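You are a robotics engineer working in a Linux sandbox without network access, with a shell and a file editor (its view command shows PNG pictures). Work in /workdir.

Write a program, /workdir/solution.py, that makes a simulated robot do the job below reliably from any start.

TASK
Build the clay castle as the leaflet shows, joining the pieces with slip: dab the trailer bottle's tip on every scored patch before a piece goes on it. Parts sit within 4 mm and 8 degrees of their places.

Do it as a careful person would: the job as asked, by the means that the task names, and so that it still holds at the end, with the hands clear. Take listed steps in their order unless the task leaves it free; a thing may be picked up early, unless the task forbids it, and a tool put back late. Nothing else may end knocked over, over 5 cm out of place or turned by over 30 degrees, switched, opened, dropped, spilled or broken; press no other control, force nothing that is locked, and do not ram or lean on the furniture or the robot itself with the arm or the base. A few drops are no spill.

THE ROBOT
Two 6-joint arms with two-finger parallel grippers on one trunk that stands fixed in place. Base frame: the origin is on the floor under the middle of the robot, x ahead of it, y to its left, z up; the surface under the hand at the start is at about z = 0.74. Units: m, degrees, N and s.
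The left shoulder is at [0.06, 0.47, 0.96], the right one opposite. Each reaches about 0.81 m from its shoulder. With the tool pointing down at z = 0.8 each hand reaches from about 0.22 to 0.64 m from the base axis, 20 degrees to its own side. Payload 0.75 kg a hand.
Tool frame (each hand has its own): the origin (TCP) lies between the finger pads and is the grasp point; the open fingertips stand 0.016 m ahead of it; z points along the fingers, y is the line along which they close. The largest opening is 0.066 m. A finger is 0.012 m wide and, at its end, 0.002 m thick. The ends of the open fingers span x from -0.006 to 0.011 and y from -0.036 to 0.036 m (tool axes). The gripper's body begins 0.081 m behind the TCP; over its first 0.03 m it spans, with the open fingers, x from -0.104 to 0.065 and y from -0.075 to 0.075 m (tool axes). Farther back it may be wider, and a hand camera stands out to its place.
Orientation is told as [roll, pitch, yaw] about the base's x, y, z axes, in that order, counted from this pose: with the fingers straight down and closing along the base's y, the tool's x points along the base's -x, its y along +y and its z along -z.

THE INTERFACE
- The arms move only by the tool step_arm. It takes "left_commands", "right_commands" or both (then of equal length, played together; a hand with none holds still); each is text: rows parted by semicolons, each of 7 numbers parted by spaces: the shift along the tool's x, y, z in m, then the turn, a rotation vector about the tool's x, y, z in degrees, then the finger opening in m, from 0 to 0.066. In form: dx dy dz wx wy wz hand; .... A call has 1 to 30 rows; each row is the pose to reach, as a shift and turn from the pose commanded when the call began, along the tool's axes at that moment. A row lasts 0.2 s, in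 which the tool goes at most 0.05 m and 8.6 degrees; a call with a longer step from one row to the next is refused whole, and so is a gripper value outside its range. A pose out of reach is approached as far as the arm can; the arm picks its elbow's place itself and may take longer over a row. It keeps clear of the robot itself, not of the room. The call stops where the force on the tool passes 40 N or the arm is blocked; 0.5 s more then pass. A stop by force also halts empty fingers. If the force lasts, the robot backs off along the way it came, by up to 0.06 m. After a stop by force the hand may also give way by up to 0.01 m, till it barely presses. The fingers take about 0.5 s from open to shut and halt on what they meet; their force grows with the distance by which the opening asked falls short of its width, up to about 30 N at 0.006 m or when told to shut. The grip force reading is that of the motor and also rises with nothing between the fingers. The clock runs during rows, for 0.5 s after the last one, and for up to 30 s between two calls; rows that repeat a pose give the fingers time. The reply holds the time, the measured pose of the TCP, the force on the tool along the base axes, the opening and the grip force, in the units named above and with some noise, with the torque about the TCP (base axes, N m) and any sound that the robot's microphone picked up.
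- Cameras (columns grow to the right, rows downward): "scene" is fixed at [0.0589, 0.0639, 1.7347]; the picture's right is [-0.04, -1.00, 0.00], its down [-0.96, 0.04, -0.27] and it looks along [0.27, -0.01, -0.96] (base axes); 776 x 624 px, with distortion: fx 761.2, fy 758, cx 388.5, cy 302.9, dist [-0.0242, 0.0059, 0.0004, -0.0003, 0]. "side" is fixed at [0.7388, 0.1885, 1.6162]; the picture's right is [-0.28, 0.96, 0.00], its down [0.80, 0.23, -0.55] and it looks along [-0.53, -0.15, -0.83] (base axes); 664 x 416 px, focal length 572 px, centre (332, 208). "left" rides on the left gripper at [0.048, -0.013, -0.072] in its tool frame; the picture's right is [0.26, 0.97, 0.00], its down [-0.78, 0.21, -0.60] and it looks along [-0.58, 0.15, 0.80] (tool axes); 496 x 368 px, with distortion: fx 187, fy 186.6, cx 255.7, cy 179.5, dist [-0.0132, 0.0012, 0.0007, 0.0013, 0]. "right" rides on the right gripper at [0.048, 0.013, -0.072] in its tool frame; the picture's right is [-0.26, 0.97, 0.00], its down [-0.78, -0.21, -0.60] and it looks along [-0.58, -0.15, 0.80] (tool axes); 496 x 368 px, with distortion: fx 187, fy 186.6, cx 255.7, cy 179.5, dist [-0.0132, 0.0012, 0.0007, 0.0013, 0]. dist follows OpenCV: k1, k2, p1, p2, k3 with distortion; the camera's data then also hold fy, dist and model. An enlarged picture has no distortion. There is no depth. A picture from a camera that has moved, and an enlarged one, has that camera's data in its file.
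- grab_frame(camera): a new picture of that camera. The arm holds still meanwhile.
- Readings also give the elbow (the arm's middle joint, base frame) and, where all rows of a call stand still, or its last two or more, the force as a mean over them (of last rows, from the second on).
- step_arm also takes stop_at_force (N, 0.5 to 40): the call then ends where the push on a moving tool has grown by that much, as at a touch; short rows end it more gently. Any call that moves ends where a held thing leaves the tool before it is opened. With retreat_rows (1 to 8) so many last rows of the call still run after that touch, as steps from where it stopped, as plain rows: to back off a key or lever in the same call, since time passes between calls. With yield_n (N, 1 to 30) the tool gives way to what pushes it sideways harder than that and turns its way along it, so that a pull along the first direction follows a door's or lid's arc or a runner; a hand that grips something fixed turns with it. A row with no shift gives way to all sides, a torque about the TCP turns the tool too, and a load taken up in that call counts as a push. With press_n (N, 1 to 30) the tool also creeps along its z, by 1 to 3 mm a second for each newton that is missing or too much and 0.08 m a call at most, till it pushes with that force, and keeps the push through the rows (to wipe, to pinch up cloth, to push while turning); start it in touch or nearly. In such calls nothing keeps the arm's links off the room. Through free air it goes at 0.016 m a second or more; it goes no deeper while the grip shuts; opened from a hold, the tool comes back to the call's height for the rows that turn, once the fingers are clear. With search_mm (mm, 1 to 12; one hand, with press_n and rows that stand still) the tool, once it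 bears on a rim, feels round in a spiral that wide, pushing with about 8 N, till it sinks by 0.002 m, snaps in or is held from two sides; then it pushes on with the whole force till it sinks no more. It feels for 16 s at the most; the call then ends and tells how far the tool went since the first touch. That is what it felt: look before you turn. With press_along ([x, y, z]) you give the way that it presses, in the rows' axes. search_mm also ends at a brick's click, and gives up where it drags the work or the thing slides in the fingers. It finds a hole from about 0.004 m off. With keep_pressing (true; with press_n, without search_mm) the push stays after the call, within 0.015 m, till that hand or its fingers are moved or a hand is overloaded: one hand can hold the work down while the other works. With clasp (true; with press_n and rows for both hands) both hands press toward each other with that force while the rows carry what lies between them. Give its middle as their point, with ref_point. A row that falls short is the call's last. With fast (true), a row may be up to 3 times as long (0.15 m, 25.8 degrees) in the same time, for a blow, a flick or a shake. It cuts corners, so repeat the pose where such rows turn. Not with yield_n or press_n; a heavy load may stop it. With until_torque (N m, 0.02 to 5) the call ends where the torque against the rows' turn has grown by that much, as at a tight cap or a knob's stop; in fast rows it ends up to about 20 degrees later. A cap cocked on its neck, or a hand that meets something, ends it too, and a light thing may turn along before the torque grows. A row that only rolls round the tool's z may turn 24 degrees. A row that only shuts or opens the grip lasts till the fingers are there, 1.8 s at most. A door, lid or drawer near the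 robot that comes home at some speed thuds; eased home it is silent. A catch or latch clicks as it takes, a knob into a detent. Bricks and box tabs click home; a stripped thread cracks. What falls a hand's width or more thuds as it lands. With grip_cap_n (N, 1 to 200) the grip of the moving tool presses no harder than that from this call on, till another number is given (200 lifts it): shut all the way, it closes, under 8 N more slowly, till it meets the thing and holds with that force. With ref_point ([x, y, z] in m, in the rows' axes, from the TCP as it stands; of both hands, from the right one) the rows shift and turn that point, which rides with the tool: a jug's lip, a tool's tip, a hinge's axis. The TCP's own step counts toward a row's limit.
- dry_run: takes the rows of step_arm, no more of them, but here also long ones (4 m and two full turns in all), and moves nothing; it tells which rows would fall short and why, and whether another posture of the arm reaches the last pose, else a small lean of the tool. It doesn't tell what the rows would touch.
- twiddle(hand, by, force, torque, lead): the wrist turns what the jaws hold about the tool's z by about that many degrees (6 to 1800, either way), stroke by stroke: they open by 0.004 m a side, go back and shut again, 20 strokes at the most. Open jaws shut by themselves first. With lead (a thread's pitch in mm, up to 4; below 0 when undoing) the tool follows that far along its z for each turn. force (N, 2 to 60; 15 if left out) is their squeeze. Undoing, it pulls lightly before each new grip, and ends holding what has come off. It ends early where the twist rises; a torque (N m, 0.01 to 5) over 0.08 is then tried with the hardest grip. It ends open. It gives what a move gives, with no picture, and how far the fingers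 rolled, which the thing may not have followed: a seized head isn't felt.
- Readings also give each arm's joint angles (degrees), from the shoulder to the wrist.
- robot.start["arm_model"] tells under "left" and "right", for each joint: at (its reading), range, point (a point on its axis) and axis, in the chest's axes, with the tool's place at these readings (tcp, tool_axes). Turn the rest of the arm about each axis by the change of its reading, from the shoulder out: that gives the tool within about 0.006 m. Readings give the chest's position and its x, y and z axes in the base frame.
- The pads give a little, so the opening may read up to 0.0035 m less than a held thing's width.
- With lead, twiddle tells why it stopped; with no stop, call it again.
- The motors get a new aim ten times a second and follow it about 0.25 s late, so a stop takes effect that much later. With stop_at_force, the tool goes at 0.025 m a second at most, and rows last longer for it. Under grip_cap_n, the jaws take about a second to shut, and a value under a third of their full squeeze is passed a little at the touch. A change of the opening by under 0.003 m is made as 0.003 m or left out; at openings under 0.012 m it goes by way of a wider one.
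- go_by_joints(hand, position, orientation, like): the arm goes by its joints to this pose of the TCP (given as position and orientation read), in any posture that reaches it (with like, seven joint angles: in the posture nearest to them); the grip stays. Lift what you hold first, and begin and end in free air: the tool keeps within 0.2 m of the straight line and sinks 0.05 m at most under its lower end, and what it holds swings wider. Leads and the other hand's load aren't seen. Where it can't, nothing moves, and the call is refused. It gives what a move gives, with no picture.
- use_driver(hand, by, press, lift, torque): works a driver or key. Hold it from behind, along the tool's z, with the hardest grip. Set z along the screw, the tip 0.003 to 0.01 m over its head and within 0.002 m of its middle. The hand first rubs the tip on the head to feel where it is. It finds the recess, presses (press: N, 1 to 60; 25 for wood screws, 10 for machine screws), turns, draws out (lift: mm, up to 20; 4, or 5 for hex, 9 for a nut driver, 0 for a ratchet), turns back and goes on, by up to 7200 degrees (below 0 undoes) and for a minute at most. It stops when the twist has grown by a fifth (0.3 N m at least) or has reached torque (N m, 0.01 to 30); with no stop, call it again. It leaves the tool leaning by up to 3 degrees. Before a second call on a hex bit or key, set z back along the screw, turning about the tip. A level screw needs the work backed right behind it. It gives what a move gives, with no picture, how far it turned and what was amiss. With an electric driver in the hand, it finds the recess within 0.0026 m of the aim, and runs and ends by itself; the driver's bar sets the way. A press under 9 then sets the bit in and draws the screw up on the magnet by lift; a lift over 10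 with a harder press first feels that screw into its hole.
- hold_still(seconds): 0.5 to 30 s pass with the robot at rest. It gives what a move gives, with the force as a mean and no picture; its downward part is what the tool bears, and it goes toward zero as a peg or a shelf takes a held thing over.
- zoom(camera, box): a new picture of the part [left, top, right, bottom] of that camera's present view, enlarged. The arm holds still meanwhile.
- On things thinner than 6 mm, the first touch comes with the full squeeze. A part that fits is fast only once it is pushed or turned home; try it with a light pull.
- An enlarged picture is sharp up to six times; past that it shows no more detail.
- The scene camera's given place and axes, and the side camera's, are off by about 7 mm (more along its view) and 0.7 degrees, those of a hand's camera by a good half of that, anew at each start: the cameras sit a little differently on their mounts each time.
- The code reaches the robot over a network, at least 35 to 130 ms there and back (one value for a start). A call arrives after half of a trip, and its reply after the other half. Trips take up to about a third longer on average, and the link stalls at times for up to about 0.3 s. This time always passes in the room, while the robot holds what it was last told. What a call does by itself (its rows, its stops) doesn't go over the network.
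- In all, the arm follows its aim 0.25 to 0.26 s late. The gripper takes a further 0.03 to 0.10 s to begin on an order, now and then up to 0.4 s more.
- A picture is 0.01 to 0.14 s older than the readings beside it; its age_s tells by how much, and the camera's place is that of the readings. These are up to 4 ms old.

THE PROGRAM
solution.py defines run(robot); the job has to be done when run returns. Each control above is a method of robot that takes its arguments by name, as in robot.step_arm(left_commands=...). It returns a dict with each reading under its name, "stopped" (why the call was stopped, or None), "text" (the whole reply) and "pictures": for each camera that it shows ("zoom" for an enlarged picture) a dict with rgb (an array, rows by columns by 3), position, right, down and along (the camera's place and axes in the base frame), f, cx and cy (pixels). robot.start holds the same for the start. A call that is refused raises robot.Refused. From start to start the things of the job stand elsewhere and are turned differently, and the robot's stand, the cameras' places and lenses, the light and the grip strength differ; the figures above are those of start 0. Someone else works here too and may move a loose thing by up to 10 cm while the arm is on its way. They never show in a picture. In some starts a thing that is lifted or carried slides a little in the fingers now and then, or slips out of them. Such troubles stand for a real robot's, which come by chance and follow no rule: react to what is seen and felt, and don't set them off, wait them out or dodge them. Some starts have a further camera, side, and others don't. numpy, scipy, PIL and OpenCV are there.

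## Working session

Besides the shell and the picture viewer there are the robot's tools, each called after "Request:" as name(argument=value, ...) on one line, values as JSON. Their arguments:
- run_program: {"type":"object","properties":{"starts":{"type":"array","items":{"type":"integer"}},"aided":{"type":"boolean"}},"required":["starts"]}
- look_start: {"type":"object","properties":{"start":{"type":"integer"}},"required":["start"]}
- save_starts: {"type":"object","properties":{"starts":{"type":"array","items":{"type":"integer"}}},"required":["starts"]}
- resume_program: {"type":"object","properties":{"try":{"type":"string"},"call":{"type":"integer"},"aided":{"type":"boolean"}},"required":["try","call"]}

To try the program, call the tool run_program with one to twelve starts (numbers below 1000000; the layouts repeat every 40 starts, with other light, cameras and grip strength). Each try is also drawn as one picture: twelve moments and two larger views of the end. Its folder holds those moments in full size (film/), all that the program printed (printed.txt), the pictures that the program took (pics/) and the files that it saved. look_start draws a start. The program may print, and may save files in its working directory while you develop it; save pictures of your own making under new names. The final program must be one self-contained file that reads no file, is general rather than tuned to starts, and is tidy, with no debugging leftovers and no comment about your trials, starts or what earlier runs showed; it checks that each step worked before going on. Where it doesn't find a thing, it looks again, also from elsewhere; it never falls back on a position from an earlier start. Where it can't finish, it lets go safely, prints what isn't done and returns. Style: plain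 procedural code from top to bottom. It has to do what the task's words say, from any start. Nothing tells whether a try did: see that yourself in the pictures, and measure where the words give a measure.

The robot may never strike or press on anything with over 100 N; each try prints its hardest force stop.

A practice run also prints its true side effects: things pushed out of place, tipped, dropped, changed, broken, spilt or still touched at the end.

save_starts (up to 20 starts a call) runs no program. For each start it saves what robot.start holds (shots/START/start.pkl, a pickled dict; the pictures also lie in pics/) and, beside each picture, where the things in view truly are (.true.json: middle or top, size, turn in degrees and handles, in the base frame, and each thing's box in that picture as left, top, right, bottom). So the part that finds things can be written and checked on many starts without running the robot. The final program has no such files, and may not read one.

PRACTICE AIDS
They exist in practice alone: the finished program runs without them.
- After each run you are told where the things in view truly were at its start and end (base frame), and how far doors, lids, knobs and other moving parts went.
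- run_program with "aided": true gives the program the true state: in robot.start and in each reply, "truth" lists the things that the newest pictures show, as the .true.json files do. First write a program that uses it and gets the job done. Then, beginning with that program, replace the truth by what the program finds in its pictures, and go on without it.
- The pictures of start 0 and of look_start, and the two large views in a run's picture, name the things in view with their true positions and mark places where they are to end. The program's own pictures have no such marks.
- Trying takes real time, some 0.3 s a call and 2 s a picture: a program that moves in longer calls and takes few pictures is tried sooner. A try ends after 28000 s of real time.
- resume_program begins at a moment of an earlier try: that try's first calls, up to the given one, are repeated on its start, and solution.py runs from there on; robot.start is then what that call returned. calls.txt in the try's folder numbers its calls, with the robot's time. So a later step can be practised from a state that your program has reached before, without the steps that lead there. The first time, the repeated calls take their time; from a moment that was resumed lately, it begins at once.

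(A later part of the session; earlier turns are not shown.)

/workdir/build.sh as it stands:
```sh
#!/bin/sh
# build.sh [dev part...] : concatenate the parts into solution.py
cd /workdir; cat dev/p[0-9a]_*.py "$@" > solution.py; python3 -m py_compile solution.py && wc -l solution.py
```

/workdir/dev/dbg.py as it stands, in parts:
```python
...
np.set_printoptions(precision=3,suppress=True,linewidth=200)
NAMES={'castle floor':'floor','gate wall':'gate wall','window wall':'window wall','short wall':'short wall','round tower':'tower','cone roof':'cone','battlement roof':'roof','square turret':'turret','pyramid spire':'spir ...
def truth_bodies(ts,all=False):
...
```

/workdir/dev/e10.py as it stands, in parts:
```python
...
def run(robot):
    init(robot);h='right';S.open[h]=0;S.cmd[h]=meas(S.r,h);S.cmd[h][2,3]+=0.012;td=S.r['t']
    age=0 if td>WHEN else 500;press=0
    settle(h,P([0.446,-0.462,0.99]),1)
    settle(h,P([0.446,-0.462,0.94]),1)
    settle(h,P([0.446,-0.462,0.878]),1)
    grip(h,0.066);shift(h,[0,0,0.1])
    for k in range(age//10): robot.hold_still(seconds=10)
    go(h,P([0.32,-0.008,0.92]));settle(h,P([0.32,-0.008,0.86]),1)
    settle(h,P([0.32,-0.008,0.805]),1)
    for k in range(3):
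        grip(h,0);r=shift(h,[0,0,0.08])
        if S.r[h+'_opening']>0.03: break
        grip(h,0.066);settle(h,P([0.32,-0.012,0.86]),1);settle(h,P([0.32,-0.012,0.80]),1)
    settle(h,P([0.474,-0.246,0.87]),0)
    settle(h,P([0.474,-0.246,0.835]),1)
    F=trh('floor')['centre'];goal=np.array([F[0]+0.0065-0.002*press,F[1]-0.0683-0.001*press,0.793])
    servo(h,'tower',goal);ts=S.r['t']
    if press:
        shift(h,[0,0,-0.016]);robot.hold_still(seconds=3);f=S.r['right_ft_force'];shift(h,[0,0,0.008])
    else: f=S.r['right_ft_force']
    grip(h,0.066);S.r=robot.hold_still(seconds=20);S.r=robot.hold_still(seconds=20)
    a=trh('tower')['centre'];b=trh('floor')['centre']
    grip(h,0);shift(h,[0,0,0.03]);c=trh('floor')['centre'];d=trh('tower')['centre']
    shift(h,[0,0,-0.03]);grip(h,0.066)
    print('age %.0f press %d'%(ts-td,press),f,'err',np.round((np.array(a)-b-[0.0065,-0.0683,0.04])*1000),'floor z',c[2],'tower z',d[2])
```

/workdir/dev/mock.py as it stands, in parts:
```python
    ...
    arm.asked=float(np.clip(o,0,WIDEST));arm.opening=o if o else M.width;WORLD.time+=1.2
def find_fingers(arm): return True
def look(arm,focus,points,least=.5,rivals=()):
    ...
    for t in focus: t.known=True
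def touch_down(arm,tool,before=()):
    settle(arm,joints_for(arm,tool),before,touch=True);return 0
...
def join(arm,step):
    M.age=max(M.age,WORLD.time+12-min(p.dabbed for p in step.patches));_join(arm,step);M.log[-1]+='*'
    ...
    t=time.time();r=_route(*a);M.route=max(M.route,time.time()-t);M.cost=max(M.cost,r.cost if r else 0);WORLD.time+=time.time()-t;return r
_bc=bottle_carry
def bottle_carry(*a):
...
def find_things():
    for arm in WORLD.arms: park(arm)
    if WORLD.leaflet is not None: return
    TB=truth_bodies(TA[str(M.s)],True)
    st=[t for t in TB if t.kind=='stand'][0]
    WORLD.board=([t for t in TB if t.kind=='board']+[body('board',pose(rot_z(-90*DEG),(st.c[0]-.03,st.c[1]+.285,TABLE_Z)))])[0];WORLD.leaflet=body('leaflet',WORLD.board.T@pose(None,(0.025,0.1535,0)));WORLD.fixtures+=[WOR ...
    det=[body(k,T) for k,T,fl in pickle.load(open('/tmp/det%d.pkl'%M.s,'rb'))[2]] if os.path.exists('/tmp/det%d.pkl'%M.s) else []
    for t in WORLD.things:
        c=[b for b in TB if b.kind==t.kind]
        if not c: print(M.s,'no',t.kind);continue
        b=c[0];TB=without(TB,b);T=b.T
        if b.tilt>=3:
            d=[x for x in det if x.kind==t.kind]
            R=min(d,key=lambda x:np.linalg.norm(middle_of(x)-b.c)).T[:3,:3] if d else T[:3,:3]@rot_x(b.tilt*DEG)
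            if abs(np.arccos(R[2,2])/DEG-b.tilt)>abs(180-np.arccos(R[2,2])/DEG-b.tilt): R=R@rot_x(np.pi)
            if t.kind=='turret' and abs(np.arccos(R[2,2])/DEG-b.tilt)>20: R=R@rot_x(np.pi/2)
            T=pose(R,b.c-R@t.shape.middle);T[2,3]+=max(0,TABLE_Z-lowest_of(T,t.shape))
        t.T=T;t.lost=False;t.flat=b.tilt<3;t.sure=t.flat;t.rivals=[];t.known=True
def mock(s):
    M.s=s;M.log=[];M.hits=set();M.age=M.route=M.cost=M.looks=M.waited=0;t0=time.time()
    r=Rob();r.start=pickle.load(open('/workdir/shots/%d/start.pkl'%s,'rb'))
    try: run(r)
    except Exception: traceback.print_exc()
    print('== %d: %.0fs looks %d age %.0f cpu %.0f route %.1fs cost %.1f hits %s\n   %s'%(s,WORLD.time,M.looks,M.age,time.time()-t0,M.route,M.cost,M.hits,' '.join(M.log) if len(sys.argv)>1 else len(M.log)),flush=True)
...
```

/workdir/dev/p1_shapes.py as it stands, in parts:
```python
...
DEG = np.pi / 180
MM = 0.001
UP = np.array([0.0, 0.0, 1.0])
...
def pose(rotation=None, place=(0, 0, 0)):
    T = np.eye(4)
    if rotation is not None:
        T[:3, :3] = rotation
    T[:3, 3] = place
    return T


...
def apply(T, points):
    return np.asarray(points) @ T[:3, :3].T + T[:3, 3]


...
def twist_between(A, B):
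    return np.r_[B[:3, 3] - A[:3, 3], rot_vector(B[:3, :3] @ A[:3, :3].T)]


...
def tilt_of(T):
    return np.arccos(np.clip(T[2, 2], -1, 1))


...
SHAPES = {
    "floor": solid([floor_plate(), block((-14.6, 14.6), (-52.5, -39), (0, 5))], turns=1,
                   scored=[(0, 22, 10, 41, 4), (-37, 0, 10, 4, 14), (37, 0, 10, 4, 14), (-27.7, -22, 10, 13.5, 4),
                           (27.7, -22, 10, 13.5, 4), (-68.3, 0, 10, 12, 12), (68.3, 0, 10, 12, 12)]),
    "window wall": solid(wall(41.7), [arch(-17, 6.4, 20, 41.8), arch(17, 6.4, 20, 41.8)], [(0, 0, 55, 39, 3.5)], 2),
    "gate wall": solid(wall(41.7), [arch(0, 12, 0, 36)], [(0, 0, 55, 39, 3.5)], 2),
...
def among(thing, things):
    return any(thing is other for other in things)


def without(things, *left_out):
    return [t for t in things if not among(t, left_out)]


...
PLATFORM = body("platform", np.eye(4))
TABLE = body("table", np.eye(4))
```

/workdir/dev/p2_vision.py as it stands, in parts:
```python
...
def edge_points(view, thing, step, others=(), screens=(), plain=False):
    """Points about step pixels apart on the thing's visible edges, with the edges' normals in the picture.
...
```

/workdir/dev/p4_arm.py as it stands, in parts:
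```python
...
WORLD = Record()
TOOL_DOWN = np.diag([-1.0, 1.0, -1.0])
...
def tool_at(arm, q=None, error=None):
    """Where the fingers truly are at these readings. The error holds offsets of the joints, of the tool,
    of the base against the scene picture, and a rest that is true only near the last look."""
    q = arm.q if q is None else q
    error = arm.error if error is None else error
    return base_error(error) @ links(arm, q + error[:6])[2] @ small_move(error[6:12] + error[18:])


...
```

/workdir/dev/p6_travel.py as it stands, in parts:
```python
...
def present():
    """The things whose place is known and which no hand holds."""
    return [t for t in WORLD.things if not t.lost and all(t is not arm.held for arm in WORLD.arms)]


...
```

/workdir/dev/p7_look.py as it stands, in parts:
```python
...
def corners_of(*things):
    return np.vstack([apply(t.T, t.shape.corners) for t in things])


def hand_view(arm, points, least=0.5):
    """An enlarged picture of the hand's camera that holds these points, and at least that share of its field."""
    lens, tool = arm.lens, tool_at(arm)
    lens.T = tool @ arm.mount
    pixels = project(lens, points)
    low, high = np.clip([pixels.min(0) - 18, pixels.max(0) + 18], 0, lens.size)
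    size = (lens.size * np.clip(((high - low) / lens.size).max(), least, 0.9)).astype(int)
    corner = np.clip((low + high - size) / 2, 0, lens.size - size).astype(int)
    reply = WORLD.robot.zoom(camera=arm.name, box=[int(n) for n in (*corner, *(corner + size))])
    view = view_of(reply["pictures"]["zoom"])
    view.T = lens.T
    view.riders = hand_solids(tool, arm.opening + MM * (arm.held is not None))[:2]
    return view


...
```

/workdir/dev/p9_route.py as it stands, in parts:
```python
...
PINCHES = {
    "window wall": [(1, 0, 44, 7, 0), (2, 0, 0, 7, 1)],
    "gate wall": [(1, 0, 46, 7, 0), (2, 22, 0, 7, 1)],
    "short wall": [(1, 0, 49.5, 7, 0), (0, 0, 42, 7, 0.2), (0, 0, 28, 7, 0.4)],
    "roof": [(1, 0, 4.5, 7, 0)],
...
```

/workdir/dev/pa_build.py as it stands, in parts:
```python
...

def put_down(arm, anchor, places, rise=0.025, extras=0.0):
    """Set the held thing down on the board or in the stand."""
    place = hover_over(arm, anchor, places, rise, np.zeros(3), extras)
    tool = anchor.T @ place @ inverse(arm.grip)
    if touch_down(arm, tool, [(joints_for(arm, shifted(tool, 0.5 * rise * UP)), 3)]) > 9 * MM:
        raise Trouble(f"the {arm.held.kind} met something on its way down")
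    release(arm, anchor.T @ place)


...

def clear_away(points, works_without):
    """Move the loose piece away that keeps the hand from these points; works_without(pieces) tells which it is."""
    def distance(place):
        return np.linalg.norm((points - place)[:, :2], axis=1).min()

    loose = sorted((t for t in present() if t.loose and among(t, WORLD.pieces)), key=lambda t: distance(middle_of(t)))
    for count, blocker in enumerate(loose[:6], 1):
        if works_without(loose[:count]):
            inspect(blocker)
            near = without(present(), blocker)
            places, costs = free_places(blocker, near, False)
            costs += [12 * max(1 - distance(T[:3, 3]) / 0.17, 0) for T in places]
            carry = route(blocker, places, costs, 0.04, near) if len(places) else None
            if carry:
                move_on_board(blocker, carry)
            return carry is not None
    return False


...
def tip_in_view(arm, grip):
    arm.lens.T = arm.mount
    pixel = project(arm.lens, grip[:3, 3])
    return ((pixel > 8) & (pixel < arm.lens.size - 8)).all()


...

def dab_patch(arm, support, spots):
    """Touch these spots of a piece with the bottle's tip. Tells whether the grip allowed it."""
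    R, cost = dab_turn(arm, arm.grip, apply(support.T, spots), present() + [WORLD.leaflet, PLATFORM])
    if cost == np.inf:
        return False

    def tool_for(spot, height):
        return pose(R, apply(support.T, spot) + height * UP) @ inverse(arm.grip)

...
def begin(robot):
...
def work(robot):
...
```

```bash
cd /workdir && cat > dev/z_debug.py <<'EOF'


# ================================================================ DEV ONLY
import pickle, time, io, traceback
np.set_printoptions(precision=1, suppress=True, linewidth=200)
D = Record(n=0, truth={}, depth=0, pics=0, fits=[], calls=0)
DN = {'castle floor': 'floor', 'gate wall': 'gate wall', 'window wall': 'window wall', 'short wall': 'short wall',
      'round tower': 'tower', 'cone roof': 'cone', 'battlement roof': 'roof', 'square turret': 'turret',
      'pyramid spire': 'spire', 'slip trailer bottle': 'bottle', 'trailer stand': 'stand', 'clay pieces board': 'board'}


def say(*a):
    print(f"[{WORLD.time:5.0f} c{D.calls} p{D.pics}]", *a, flush=True)


class DRobot:
    def __init__(s, r):
        s.r, s.start, s.Refused = r, r.start, r.Refused

    def __getattr__(s, name):
        def call(**k):
            reply = getattr(s.r, name)(**k)
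            D.calls += 1
            D.pics += len(reply.get("pictures") or {})
            if reply.get("truth"):
                D.truth = reply["truth"]
            D.reply = reply
            return reply
        return call


class DPickler(pickle.Pickler):
    def persistent_id(s, o):
        if isinstance(o, DRobot):
            return ("robot", 0)
        if isinstance(o, Record):
            for k, v in SHAPES.items():
                if o is v:
                    return ("shape", k)
            if o is PLATFORM or o is TABLE:
                return ("fixed", o.kind)
        if isinstance(o, np.ndarray) and o.dtype == np.uint8 and o.ndim == 3:
            return ("rgb", 0)


def dumps(*extra):
    f = io.BytesIO()
    DPickler(f).dump((vars(WORLD), extra))
    return f.getvalue()


def overlay(view, things, name):
    im = view.rgb[..., ::-1].copy()
    for t in things + view.riders:
        col = (0, 255, 0) if among(t, view.riders) else (255, 0, 0) if getattr(t, "match", 1) > 0.5 else (0, 0, 255)
        for u in edge_points(view, t, 5, things, without(view.riders, t))[1]:
            cv2.circle(im, tuple(int(n) for n in np.round(u * 4)), 3, col, -1, cv2.LINE_AA, 2)
    cv2.imwrite(name, im, [cv2.IMWRITE_JPEG_QUALITY, 80])


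def tw(A, B):
    t = twist_between(A, B)
    return f"{t[:3] / MM}{t[3:] / DEG}".replace("  ", " ")


def truth_vs(thing, ref):
    """error of my relative position thing-ref against the truth (mm)"""
    def centre(t):
        c = corners_of(t) if t.kind != "floor" else apply(t.T, t.shape.middle[None])
        return (c.min(0) + c.max(0)) / 2
    got = []
    for t in (thing, ref):
        c = [np.array(x["centre"]) for x in D.truth if DN.get(x["name"]) == t.kind]
        if not c:
            return ""
        got.append(min(c, key=lambda p: np.linalg.norm(p - centre(t))) - centre(t))
    return f"true-mine {(got[0] - got[1]) / MM}"


_best_fit, _hand_view, _look = best_fit, hand_view, look


def best_fit(*a, **k):
    r = _best_fit(*a, **k)
    D.fits.append(r[0])
    return r


def hand_view(*a, **k):
    D.view = _hand_view(*a, **k)
    return D.view


def look(arm, focus, points, least=0.5, rivals=()):
    D.n += 1
    D.fits, t0 = [], time.process_time()
    state = dumps(arm, focus, points, least, rivals)
    tool, grip, before = tool_at(arm), arm.grip, [t.T for t in focus]
    D.view = None
    try:
        return _look(arm, focus, points, least, rivals)
    finally:
        if D.view is not None:
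            s = f"L{D.n} {arm.name[0]} q{'/'.join('%.2f' % q for q in D.fits)} {time.process_time() - t0:.1f}s tool{tw(tool, tool_at(arm))}"
            for t, T in zip(focus, before):
                s += f" {t.kind}({getattr(t, 'seen', 0)},{getattr(t, 'match', 0):.2f}){tw(T, t.T)}"
            if arm.held is not None:
                arm.held.T = tool_at(arm) @ arm.grip
                s += f" held({getattr(arm.held, 'seen', 0)}){tw(grip, arm.grip)} {truth_vs(arm.held, WORLD.floor)}"
            say(s)
            p = D.reply["pictures"]["zoom"]
            pickle.dump((state, {k: v for k, v in p.items() if k != "rgb"}, cv2.imencode(".png", p["rgb"])[1], D.truth),
                        open(f"L{D.n:03d}.pkl", "wb"))
            overlay(D.view, getattr(D.view, "things", []), f"L{D.n:03d}.jpg")


def traced(name, describe, result=lambda r: ""):
    inner = globals()[name]

    def outer(*a, **k):
        if describe:
            say(name, describe(*a, **k))
        t0 = time.process_time()
        r = inner(*a, **k)
        if result(r) or time.process_time() - t0 > 3 and not describe:
            say(" ", name, "->", result(r), f"{time.process_time() - t0:.1f}s")
        return r
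    globals()[name] = outer


def tilt_deg(tool):
    return round(float(np.arccos(-tool[2, 2]) / DEG))


traced("pick", lambda p, c: f"{p.kind} {c.arm.name} tilt {tilt_deg(p.T @ c.grasp)} at {p.T[:3, 3] / MM} cost {c.cost:.1f}")
traced("join", lambda a, s: s.kind)
traced("put_down", lambda a, anchor, *r, **k: f"{a.held.kind} on {anchor.kind}")
traced("dab_patch", lambda a, s, spots: f"{s.kind} {spots[0] / MM} grip {tilt_deg(a.grip @ pose(TOOL_DOWN) @ pose(TOOL_DOWN))} in view {tip_in_view(a, a.grip)}")
traced("touch_down", None, lambda r: f"{r / MM:.1f}")
traced("find_fingers", None, lambda r: str(r))
traced("route", None)
traced("bottle_carry", None)
traced("clear_away", lambda *a: "")
traced("recover", lambda: "")
_settle, _set_fingers, _locate, _build_round, _release = settle, set_fingers, locate, build_round, release


def settle(arm, goal, before=(), way=UP, touch=False):
    r = _settle(arm, goal, before, way, touch)
    say(f"    settle{' touch' * touch} miss", tw(tool_at(arm, goal), tool_at(arm)), "F", D.reply[arm.name + "_ft_force"])
    return r


def set_fingers(arm, opening):
    _set_fingers(arm, opening)
    say(f"    fingers {opening / MM:.1f} -> {arm.opening / MM:.1f}")


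def locate(plan, check):
    D.n += 1
    t0 = time.process_time()
    pickle.dump((dumps(check), (plan.T, plan.f, *plan.centre), cv2.imencode(".jpg", plan.rgb, [cv2.IMWRITE_JPEG_QUALITY, 97])[1]),
                open(f"P{D.n:03d}.pkl", "wb"))
    _locate(plan, check)
    say(f"P{D.n} {time.process_time() - t0:.1f}s lost {[t.kind for t in WORLD.things if t.lost]} tipped",
        [(t.kind, round(float(tilt_of(t.T) / DEG))) for t in present() if not t.flat or tilt_of(t.T) > 0.1], "unknown",
        [t.kind for t in WORLD.pieces if not t.known])
    overlay(plan, present() + [WORLD.board, WORLD.leaflet], f"P{D.n:03d}.jpg")


def build_round(steps):
    say("ROUND", [s.kind for s in steps])
    open(f"W{D.calls:04d}.pkl", "wb").write(dumps())
    _build_round(steps)


def run(robot):
    robot = DRobot(robot)
    begin(robot)
    try:
        work(robot)
    except Stop:
        pass
    except Exception:
        traceback.print_exc()
    say("END")


class Stop(Exception):
    pass


_recover = recover


def recover():
    D.depth += 1
    if D.depth > MAX_RECOVER:
        raise Stop
    _recover()


MAX_RECOVER = 3
EOF
sed -i 's/TABLE_Z-lowest_of(T,t.shape)/TABLE_Z-((T[2,:3]@t.shape.corners.T).min()+T[2,3])/' dev/mock.py
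python3 - <<'EOF'
import re
s=open('/workdir/dev/mock.py').read()
s=s.replace("    st=[t for t in TB if t.kind=='stand'][0]\n","    if not any(t.kind=='stand' for t in TB): raise KeyError('no stand')\n    st=[t for t in TB if t.kind=='stand'][0]\n")
open('/workdir/dev/mock.py','w').write(s)
EOF
./build.sh dev/z_debug.py
export OMP_NUM_THREADS=1 OPENBLAS_NUM_THREADS=1
(timeout 1500 python3 dev/mock.py 4 19 22 32 8 12 24 27 31 2 6 9 11 16 17 20 26 28 29 38 > /tmp/mock1.txt 2>&1 &) ; sleep 1; echo started
```

```text
2286 solution.py
started
```

Request:
run_program(starts=[43,50,54,61], aided=true)

```text
start 43: the program ran to its end; ended at 238 s after 130 calls; force stops 0; side effects: none; picture: runs/029_start43/film.png
truly, at the start (base frame, m): castle floor middle [0.476, -0.177, 0.753], turned -90.0 degrees; gate wall middle [0.432, 0.013, 0.776], turned -90.0 degrees; window wall middle [0.504, -0.002, 0.776], turned -90.0 degrees; short wall middle [0.446, 0.134, 0.776], turned 51.0 degrees; round tower middle [0.32, -0.008, 0.783], turned -97.0 degrees; cone roof middle [0.311, -0.145, 0.769], turned -2.0 degrees; short wall middle [0.38, -0.18, 0.776], turned 119.0 degrees; round tower middle [0.342, 0.087, 0.783], turned 176.0 degrees; cone roof middle [0.33, -0.47, 0.769], turned 34.0 degrees; battlement roof middle [0.338, -0.293, 0.758], turned 90.0 degrees; square turret middle [0.53, -0.31, 0.762], turned -64.0 degrees; pyramid spire middle [0.433, -0.38, 0.765], turned 15.0 degrees; slip trailer bottle middle [0.451, -0.462, 0.829], turned -90.0 degrees; trailer stand middle [0.451, -0.462, 0.786], turned -90.0 degrees; clay pieces board middle [0.422, -0.177, 0.744], turned -90.0 degrees; wire scoring tool middle [0.573,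 0.109, 0.746], turned -86.0 degrees
truly, at the end (base frame, m): castle floor middle [0.476, -0.177, 0.753], turned -90.0 degrees; gate wall middle [0.432, 0.013, 0.776], turned -90.0 degrees; window wall middle [0.507, -0.176, 0.786], turned -91.0 degrees; short wall middle [0.364, -0.086, 0.776], turned -45.0 degrees; round tower middle [0.321, -0.008, 0.783], turned -97.0 degrees; cone roof middle [0.311, -0.145, 0.769], turned -2.0 degrees; short wall middle [0.38, -0.18, 0.776], turned 119.0 degrees; round tower middle [0.342, 0.087, 0.783], turned 176.0 degrees; cone roof middle [0.33, -0.47, 0.769], turned 34.0 degrees; battlement roof middle [0.338, -0.293, 0.758], turned 90.0 degrees; square turret middle [0.53, -0.31, 0.762], turned -64.0 degrees; pyramid spire middle [0.433, -0.38, 0.765], turned 15.0 degrees; clay pieces board middle [0.423, -0.176, 0.744], turned -90.0 degrees; castle leaflet middle [0.672, -0.19, 0.873], turned -90.0 degrees; slip trailer bottle middle [0.451, -0.463, 0.829], turned -91.0 degrees; trailer stand middle [0.451, -0.462, 0.786], turned -90.0 degrees
24 c118 p42]     fingers 0.0 -> 9.0
[  225 c119 p42] join window wall
[  228 c120 p42]     settle miss [-0.7 -0.3 -0.4][-0.1 -0.1 0. ] F [0.9, -0.6, 1.1]
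[  228 c121 p43] L35 r q0.80/0.90 0.1s tool[-1. -0.1 -1.5][-0.  0.1 -0.3] floor(120,0.94)[1.5 0.3 0. ][-0.  0.  0.2] held(295)[-0. -0.2 -2. ][ 0.7 -0.2 -0.1] true-mine [1.2 0.3 0.3]
[  230 c122 p43]     settle miss [-0.2 0.4 -1.1][-0.1 -0.1 0.4] F [0.9, -0.6, 0.7]
[  230 c123 p44] L36 r q0.81/0.94 0.1s tool[0.1 0.1 0. ][ 0. -0. -0.] floor(107,0.96)[-0.2 -0.1 0. ][-0.  0.  0.1] held(293)[-0.1 0.1 -0.2][-0. -0.1 -0. ] true-mine [0.9 1.  0.2]
[  233 c124 p44]     settle miss [-0.7 -1.2 -0.5][ 0.1 0.1 -0.3] F [1.0, -0.5, 0.8]
[  233 c125 p45] L37 r q0.78/0.88 0.1s tool[ 0. -0.4 0.2][-0. 0. -0.] floor(125,0.90)[ 0.1 -0.1 -0. ][-0.  0. -0.1] held(294)[0. 0. 0.][-0.1 0. -0. ] true-mine [ 0.7  0.9 -0.4]
[  236 c126 p45]     settle touch miss [1.1 0. 3.1][ 0.1 -0.1 0.2] F [-1.0, -1.8, 5.9]
[  236 c126 p45]   touch_down -> 0.6 0.0s
[  236 c127 p46] L38 r q0.79/0.87 0.1s tool[-0.1 0. -0.1][ 0. -0. -0.] floor(124,0.89)[ 0.2 -0.1 0. ][-0. 0. 0.] held(295)[-0.  0.1 0. ][-0.1 -0. -0. ] true-mine [ 1.   1.3 -0.3]
[  237 c128 p46]     fingers 33.6 -> 33.1
[  238 c130 p47] L39 r q0.86 0.1s tool[ 0.  0.1 -0.3][-0.  0.1 -0. ] window wall(262,0.88)[ 0.  0.1 -0. ][-0.1 -0.  0. ] floor(113,1.00)[-0.1 -0.3 0. ][ 0.1 -0.  0.2]
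solution.py:2215: RuntimeWarning: invalid value encountered in arccos
  return round(float(np.arccos(-tool[2, 2]) / DEG))
Traceback (most recent call last):
  File "solution.py", line 2264, in run
    work(robot)
    ~~~~^^^^^^^
  File "solution.py", line 2069, in work
    build_round([step for step in steps if step.joined is None])
    ~~~~~~~~~~~^^^^^^^^^^^^^^^^^^^^^^^^^^^^^^^^^^^^^^^^^^^^^^^^^
  File "solution.py", line 2257, in build_round
    _build_round(steps)
    ~~~~~~~~~~~~^^^^^^^
  File "solution.py", line 2023, in build_round
    pick(piece, carry)
    ~~~~^^^^^^^^^^^^^^
  File "solution.py", line 2205, in outer
    say(name, describe(*a, **k))
              ~~~~~~~~^^^^^^^^^
  File "solution.py", line 2218, in <lambda>
    traced("pick", lambda p, c: f"{p.kind} {c.arm.name} tilt {tilt_deg(p.T @ c.grasp)} at {p.T[:3, 3] / MM} cost {c.cost:.1f}")
                                                              ~~~~~~~~^^^^^^^^^^^^^^^
  File "solution.py", line 2215, in tilt_deg
    return round(float(np.arccos(-tool[2, 2]) / DEG))
ValueError: cannot convert float NaN to integer
[  238 c130 p47] END

start 50: the program ran to its end; ended at 346 s after 200 calls; force stops 0; side effects: none; picture: runs/029_start50/film.png
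truly, at the start (base frame, m): castle floor middle [0.523, -0.095, 0.753], turned -90.0 degrees; gate wall middle [0.478, 0.095, 0.776], turned -90.0 degrees; window wall middle [0.55, 0.08, 0.776], turned -90.0 degrees; short wall middle [0.522, 0.198, 0.776], turned 144.0 degrees; round tower middle [0.355, -0.044, 0.783], turned -95.0 degrees; cone roof middle [0.41, -0.183, 0.769], turned -13.0 degrees; short wall middle [0.45, 0.214, 0.776], turned -6.0 degrees; round tower middle [0.366, 0.062, 0.783], turned 162.0 degrees; cone roof middle [0.405, -0.404, 0.769], turned -70.0 degrees; battlement roof middle [0.509, -0.26, 0.758], turned 79.0 degrees; square turret middle [0.393, 0.152, 0.762], turned -45.0 degrees; pyramid spire middle [0.362, -0.116, 0.765], turned -58.0 degrees; clay pieces board middle [0.47, -0.095, 0.744], turned -90.0 degrees; slip trailer bottle middle [0.5, -0.38, 0.829], turned -90.0 degrees; trailer stand middle [0.5, -0.38, 0.786], turned -90.0 degrees; castle leaflet middle [0.722, -0.14, 0.873], turned -90.0 degrees
truly, at the end (base frame, m): castle floor middle [0.524, -0.095, 0.753], turned -90.0 degrees; gate wall middle [0.47, 0.054, 0.776], turned -120.0 degrees; window wall middle [0.552, -0.094, 0.786], turned -90.0 degrees; short wall middle [0.529, -0.057, 0.786], turned -1.0 degrees; round tower middle [0.355, -0.044, 0.783], turned -95.0 degrees; cone roof middle [0.41, -0.183, 0.769], turned -13.0 degrees; short wall middle [0.528, -0.132, 0.786], turned 178.0 degrees; round tower middle [0.366, 0.062, 0.783], turned 162.0 degrees; cone roof middle [0.405, -0.404, 0.769], turned -70.0 degrees; battlement roof middle [0.509, -0.26, 0.758], turned 79.0 degrees; square turret middle [0.393, 0.152, 0.762], turned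 -45.0 degrees; pyramid spire middle [0.362, -0.116, 0.765], turned -58.0 degrees; clay pieces board middle [0.47, -0.095, 0.744], turned -90.0 degrees; castle leaflet middle [0.722, -0.14, 0.873], turned -90.0 degrees; slip trailer bottle middle [0.498, -0.381, 0.829], turned -106.0 degrees; trailer stand middle [0.499, -0.38, 0.786], turned -90.0 degrees
 0.1s tool[ 0.2 -0.2 0.2][0. 0.1 0. ] floor(144,0.97)[ 0. -0.1 0. ][ 0. -0. 0.] held(146)[-0.2 -0.3 0.9][ 0.  0.1 -0.6] true-mine [-1.1  0.1  1.5]
[  336 c191 p67]     settle touch miss [ 0.4 -0.9 0.9][-0.3 -0.1 0.1] F [2.7, 2.3, 6.9]
[  338 c192 p67]     settle touch miss [ 0.5 -0.4 3.8][-0. -0.4 -0.2] F [2.7, 2.1, 10.3]
[  338 c192 p67]   touch_down -> -1.7 0.0s
[  338 c193 p68] L57 r q0.70/0.90 0.1s tool[0. 0.3 0.1][-0. -0. 0.] floor(144,0.95)[ 0.1 -0.2 -0. ][ 0. 0. -0.] held(151)[-1.3 -0.3 0.1][ 0.3 -1.1 -0.9] true-mine [-2.4  0.9  1.8]
[  341 c194 p68]     settle touch miss [ 0.9 -0.7 1.5][ 0. -0.3 0.1] F [0.9, 1.1, 6.3]
[  341 c194 p68]   touch_down -> -1.0 0.0s
[  341 c195 p69] L58 r q0.73/0.89 0.1s tool[ 0.  0.1 -0. ][-0. -0. -0.] floor(148,0.97)[-0.1 0.2 0. ][0. 0. 0.] held(152)[-0.8 -0.5 -0.3][ 0.6 -0.3 -0.7] true-mine [-2.4  0.8  1. ]
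[  343 c196 p69]     settle touch miss [ 0.4 -1.2 1.8][0. 0.2 0. ] F [5.0, 2.6, 6.6]
[  343 c196 p69]   touch_down -> -0.7 0.0s
[  343 c197 p70] L59 r q0.71/0.95 0.1s tool[ 0.1 -0.  0.2][ 0. -0. -0.] floor(146,0.98)[-0.  0.2 0. ][-0.  0. -0.1] held(153)[-0.1 0.3 -0.4][-0.1 -1.  0.1] true-mine [-2.4  0.7  0.5]
[  344 c198 p70]     fingers 27.6 -> 27.4
[  346 c200 p71] L60 r q0.66 0.3s tool[ 0.4 -0.5 -0.7][ 0.1 0.1 -0. ] short wall(140,0.68)[-2.1 0.7 0. ][ 0. -0. -1.6] floor(177,0.95)[ 0.4 -0.  0. ][-0.1 -0. -0.1]
solution.py:2215: RuntimeWarning: invalid value encountered in arccos
  return round(float(np.arccos(-tool[2, 2]) / DEG))
Traceback (most recent call last):
  File "solution.py", line 2264, in run
    work(robot)
    ~~~~^^^^^^^
  File "solution.py", line 2069, in work
    build_round([step for step in steps if step.joined is None])
    ~~~~~~~~~~~^^^^^^^^^^^^^^^^^^^^^^^^^^^^^^^^^^^^^^^^^^^^^^^^^
  File "solution.py", line 2257, in build_round
    _build_round(steps)
    ~~~~~~~~~~~~^^^^^^^
  File "solution.py", line 2023, in build_round
    pick(piece, carry)
    ~~~~^^^^^^^^^^^^^^
  File "solution.py", line 2205, in outer
    say(name, describe(*a, **k))
              ~~~~~~~~^^^^^^^^^
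  File "solution.py", line 2218, in <lambda>
    traced("pick", lambda p, c: f"{p.kind} {c.arm.name} tilt {tilt_deg(p.T @ c.grasp)} at {p.T[:3, 3] / MM} cost {c.cost:.1f}")
                                                              ~~~~~~~~^^^^^^^^^^^^^^^
  File "solution.py", line 2215, in tilt_deg
    return round(float(np.arccos(-tool[2, 2]) / DEG))
ValueError: cannot convert float NaN to integer
[  346 c200 p71] END

start 54: the program ran to its end; ended at 389 s after 220 calls; force stops 0; side effects: none; picture: runs/029_start54/film.png
truly, at the start (base frame, m): castle floor middle [0.468, -0.02, 0.753], turned -90.0 degrees; gate wall middle [0.423, 0.17, 0.776], turned -90.0 degrees; window wall middle [0.495, 0.155, 0.776], turned -90.0 degrees; short wall middle [0.393, -0.122, 0.776], turned 3.0 degrees; round tower middle [0.489, 0.302, 0.783], turned 28.0 degrees; cone roof middle [0.31, -0.315, 0.769], turned 122.0 degrees; short wall middle [0.342, 0.271, 0.776], turned 18.0 degrees; round tower middle [0.328, -0.061, 0.783], turned -89.0 degrees; cone roof middle [0.325, -0.216, 0.769], turned -10.0 degrees; battlement roof middle [0.496, -0.192, 0.758], turned -149.0 degrees; square turret middle [0.331, 0.008, 0.762], turned -73.0 degrees; pyramid spire middle [0.308, 0.15, 0.765], turned 177.0 degrees; slip trailer bottle middle [0.445, -0.305, 0.829], turned -90.0 degrees; clay pieces board middle [0.415, -0.02, 0.744], turned -90.0 degrees; trailer stand middle [0.445, -0.305, 0.786], turned -90.0 degrees; wire scoring tool middle [0.573, 0.259, 0.746], turned -86.0 degrees
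truly, at the end (base frame, m): castle floor middle [0.469, -0.02, 0.753], turned -90.0 degrees; gate wall middle [0.454, -0.021, 0.786], turned -90.0 degrees; window wall middle [0.5, -0.022, 0.786], turned -90.0 degrees; short wall middle [0.475, 0.018, 0.786], turned 0.0 degrees; round tower middle [0.489, 0.302, 0.783], turned 28.0 degrees; cone roof middle [0.31, -0.315, 0.769], turned 122.0 degrees; short wall middle [0.476, -0.057, 0.786], turned -1.0 degrees; round tower middle [0.328, -0.061, 0.783], turned -89.0 degrees; cone roof middle [0.325, -0.216, 0.769], turned -10.0 degrees; battlement roof middle [0.496, -0.192, 0.758], turned -149.0 degrees; square turret middle [0.331, 0.008, 0.762], turned -73.0 degrees; pyramid spire middle [0.308, 0.15, 0.765], turned 177.0 degrees; slip trailer bottle middle [0.444, -0.305, 0.829], turned 135.0 degrees; trailer stand middle [0.444, -0.306, 0.786], turned -91.0 degrees; clay pieces board middle [0.415, -0.02, 0.744], turned -90.0 degrees; castle leaflet middle [0.672, -0.04, 0.873], turned -90.0 degrees
-1.9, -3.6, 2.5]
[  369 c208 p74]   touch_down -> -0.0 0.0s
[  372 c209 p74]     settle touch miss [-0.3 0.4 2.5][0.3 0. 0.4] F [0.9, -0.8, 1.4]
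[  372 c209 p74]   touch_down -> 0.0 0.0s
[  374 c210 p74]     settle touch miss [-0.2 -1.3 2.7][0.1 0.1 0.1] F [-1.5, -2.9, 2.3]
[  374 c210 p74]   touch_down -> 0.2 0.0s
[  377 c211 p74]     settle touch miss [-0.1 -0.6 2.6][ 0.3 -0.  0.1] F [-1.6, -3.3, 3.4]
[  377 c211 p74]   touch_down -> 0.1 0.0s
[  378 c213 p75] L67 r q0.76/0.67 0.3s tool[-0.1 -0.2 0. ][ 0.1 0. -0. ] floor(82,0.69)[0.1 0.1 0. ][-0. -0.  0.1] held(189)[-0.1 0.3 0. ][-0.2 -0.1 -0.1] true-mine [ 2.4 -2.3 -1. ]
[  378 c213 p75] put_down bottle on stand
[  382 c214 p75]     settle miss [ 2.1 -0.9 0.7][ 0.2 -0.1 -0.3] F [1.0, 0.1, 0.1]
[  382 c215 p76] L68 r q0.78/0.93 0.2s tool[ 0.5 -0.  0.5][ 0. -0.1 -0.1] stand(78,0.95)[-0.6 0.2 -0. ][ 0. 0. -0.] held(249)[ 2.3 -0.3 -0.1][ 0.  1.1 -0.3] true-mine [-0.9 -2.2  0.1]
[  384 c216 p76]     settle miss [ 0.2 -0.5 1.6][-0.4 -0.3 0.1] F [1.2, -0.8, 1.2]
[  384 c217 p77] L69 r q0.80/0.92 0.2s tool[-0.1 -0.2 -0. ][ 0. 0. -0.] stand(79,0.94)[ 0. -0.2 0. ][-0. 0. -0.] held(251)[ 0.7 0.3 -0.4][-0.1 0.3 -0.1] true-mine [-0.7 -1.3  0. ]
[  387 c218 p77]     settle touch miss [0.1 0.8 2.4][ 0.1 -0.2 0.1] F [-2.6, -3.3, 7.9]
[  387 c218 p77]   touch_down -> -0.1 0.0s
[  388 c219 p77]     fingers 62.4 -> 62.7
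solution.py:2215: RuntimeWarning: invalid value encountered in arccos
  return round(float(np.arccos(-tool[2, 2]) / DEG))
Traceback (most recent call last):
  File "solution.py", line 2264, in run
    work(robot)
    ~~~~^^^^^^^
  File "solution.py", line 2069, in work
    build_round([step for step in steps if step.joined is None])
    ~~~~~~~~~~~^^^^^^^^^^^^^^^^^^^^^^^^^^^^^^^^^^^^^^^^^^^^^^^^^
  File "solution.py", line 2257, in build_round
    _build_round(steps)
    ~~~~~~~~~~~~^^^^^^^
  File "solution.py", line 2023, in build_round
    pick(piece, carry)
    ~~~~^^^^^^^^^^^^^^
  File "solution.py", line 2205, in outer
    say(name, describe(*a, **k))
              ~~~~~~~~^^^^^^^^^
  File "solution.py", line 2218, in <lambda>
    traced("pick", lambda p, c: f"{p.kind} {c.arm.name} tilt {tilt_deg(p.T @ c.grasp)} at {p.T[:3, 3] / MM} cost {c.cost:.1f}")
                                                              ~~~~~~~~^^^^^^^^^^^^^^^
  File "solution.py", line 2215, in tilt_deg
    return round(float(np.arccos(-tool[2, 2]) / DEG))
ValueError: cannot convert float NaN to integer
[  389 c220 p77] END

start 61: the program ran to its end; ended at 293 s after 149 calls; force stops 0; side effects: none; picture: runs/029_start61/film.png
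truly, at the start (base frame, m): castle floor middle [0.468, -0.02, 0.753], turned -90.0 degrees; gate wall middle [0.423, 0.17, 0.776], turned -90.0 degrees; window wall middle [0.495, 0.155, 0.776], turned -90.0 degrees; short wall middle [0.302, 0.281, 0.776], turned 27.0 degrees; round tower middle [0.315, 0.163, 0.783], turned 26.0 degrees; cone roof middle [0.375, -0.311, 0.769], turned 91.0 degrees; short wall middle [0.353, 0.299, 0.776], turned 14.0 degrees; round tower middle [0.357, 0.254, 0.783], turned -94.0 degrees; cone roof middle [0.312, -0.261, 0.769], turned 97.0 degrees; battlement roof middle [0.513, -0.188, 0.758], turned -65.0 degrees; square turret middle [0.401, -0.157, 0.762], turned -63.0 degrees; pyramid spire middle [0.359, 0.013, 0.765], turned 170.0 degrees; clay pieces board middle [0.415, -0.02, 0.744], turned -90.0 degrees; slip trailer bottle middle [0.445, -0.305, 0.829], turned -90.0 degrees; trailer stand middle [0.445, -0.305, 0.786], turned -90.0 degrees; wire scoring tool middle [0.573, 0.259, 0.746], turned -86.0 degrees
truly, at the end (base frame, m): castle floor middle [0.469, -0.02, 0.753], turned -90.0 degrees; gate wall middle [0.423, 0.17, 0.776], turned -90.0 degrees; window wall middle [0.497, -0.02, 0.786], turned -90.0 degrees; short wall middle [0.336, -0.081, 0.776], turned -59.0 degrees; round tower middle [0.315, 0.163, 0.783], turned 26.0 degrees; cone roof middle [0.375, -0.311, 0.769], turned 91.0 degrees; short wall middle [0.471, 0.017, 0.786], turned 178.0 degrees; round tower middle [0.357, 0.254, 0.783], turned -94.0 degrees; cone roof middle [0.312, -0.261, 0.769], turned 97.0 degrees; battlement roof middle [0.513, -0.188, 0.758], turned -65.0 degrees; square turret middle [0.401, -0.157, 0.762], turned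 -63.0 degrees; pyramid spire middle [0.359, 0.013, 0.765], turned 170.0 degrees; slip trailer bottle middle [0.445, -0.308, 0.829], turned -88.0 degrees; black engobe brush middle [0.568, 0.7, 0.746], turned -88.0 degrees; trailer stand middle [0.445, -0.306, 0.786], turned -90.0 degrees; slip brush middle [0.568, 0.47, 0.746], turned -93.0 degrees
truly, parts that move: right table drawer slides from 0 (shut) to 320 (open) mm: 0 at the start, 0 to 0 on the way, 0 at the end
4]     fingers 0.0 -> 9.2
[  257 c129 p44] join short wall
[  270 c131 p44]     settle miss [-1.2 -0.5 -2.4][-0.1 0.6 -0.1] F [1.5, -1.5, 1.9]
[  270 c132 p45] L40 l q0.62/0.58 0.3s tool[-0.7 -0.4 -0.1][ 0. -0.1 0. ] floor(16,0.94)[-0.5 -0.1 -0. ][-0.  0.  0.1] held(98)[-0.8 -0.1 0.4][ 0.4 -0.6 -0.5] true-mine [0.5 0.8 2.7]
[  273 c133 p45]     settle miss [-0.1 1.  0.5][ 0.1 -0.1 -0.4] F [0.9, -1.1, 2.8]
[  273 c134 p46] L41 l q0.67/0.94 0.1s tool[ 0.5 -0.8 -0.1][-0. -0.1 0. ] floor(24,1.00)[ 0.5 -0.6 0. ][-0. 0. -0.] held(102)[ 4.2 -0.6 -0.1][ 0.8 3.6 -0.9] true-mine [-1.2  0.6  0.7]
[  275 c135 p46]     settle miss [-0.1 -0.3 -0.5][ 0.2 -0. -0.1] F [1.3, -1.6, 2.2]
[  275 c136 p47] L42 l q0.65/0.54 0.3s tool[-0.3 0.2 0.4][ 0. 0. -0.] floor(14,1.00)[-0.4 -0.3 -0. ][-0.  0.  0.1] held(100)[ 0.4 -0.2 2.1][ 0.4 1.9 -0.1] true-mine [-1.7 -0.3  2.1]
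[  279 c137 p47]     settle miss [-0.6 1.2 -0.7][ 0.1 0.2 -0.1] F [0.9, -1.9, 2.0]
solution.py:330: RuntimeWarning: invalid value encountered in divide
  along = np.clip(rays @ (part.middle - start) / lengths, 0, 1)
[  279 c138 p48] L43 l q0.60/0.83 0.1s tool[-0.4 0.1 0.2][-0.2 -0.2 -0. ] floor(148,0.99)[-0.4 -0.1 0. ][ 0. -0. -0.2] held(103)[ 0.6 0.7 -1.4][-0.9 -0.6 -0.1] true-mine [-2.  -0.2  1.2]
[  281 c139 p48]     settle touch miss [-0. -0.3 3.4][ 0.2 -0.1 -0. ] F [-0.8, 0.4, 3.4]
[  281 c139 p48]   touch_down -> 0.9 0.0s
[  281 c140 p49] L44 l q0.61/0.85 0.2s tool[-0.  0.1 0.1][-0.  0.2 0. ] floor(140,1.00)[-0.3 -0. -0. ][0. 0.2 0. ] held(102)[ 0.8 0.5 -0.1][-0.5 0.6 -0.3] true-mine [-3.   0.2 -0.2]
solution.py:38: RuntimeWarning: overflow encountered in matmul
  return pose(T[:3, :3].T, -T[:3, :3].T @ T[:3, 3])
solution.py:327: RuntimeWarning: invalid value encountered in subtract
  rays = local - start
solution.py:348: RuntimeWarning: invalid value encountered in matmul
  facing = shape.faces @ np.r_[apply(inverse(thing.T), eye), 1] > 0
  s = (x.conj() * x).real
[  284 c141 p49]     fingers 33.6 -> 33.2
[  285 c143 p50] L45 l q0.58 0.3s tool[ 0.7 -0.1 0.1][ 0.1 0. -0. ] short wall(85,0.60)[-4.7 0.8 -0. ][-0. -0. -2.] floor(176,0.98)[ 1. -0. 0.][-0. -0. -0.1]
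285 s: the short wall did not stay on its place
[  285 c143 p50] recover 
292 s: the board is not seen
[  292 c147 p52] recover 
292 s: the board is not seen
[  292 c149 p54] END
```

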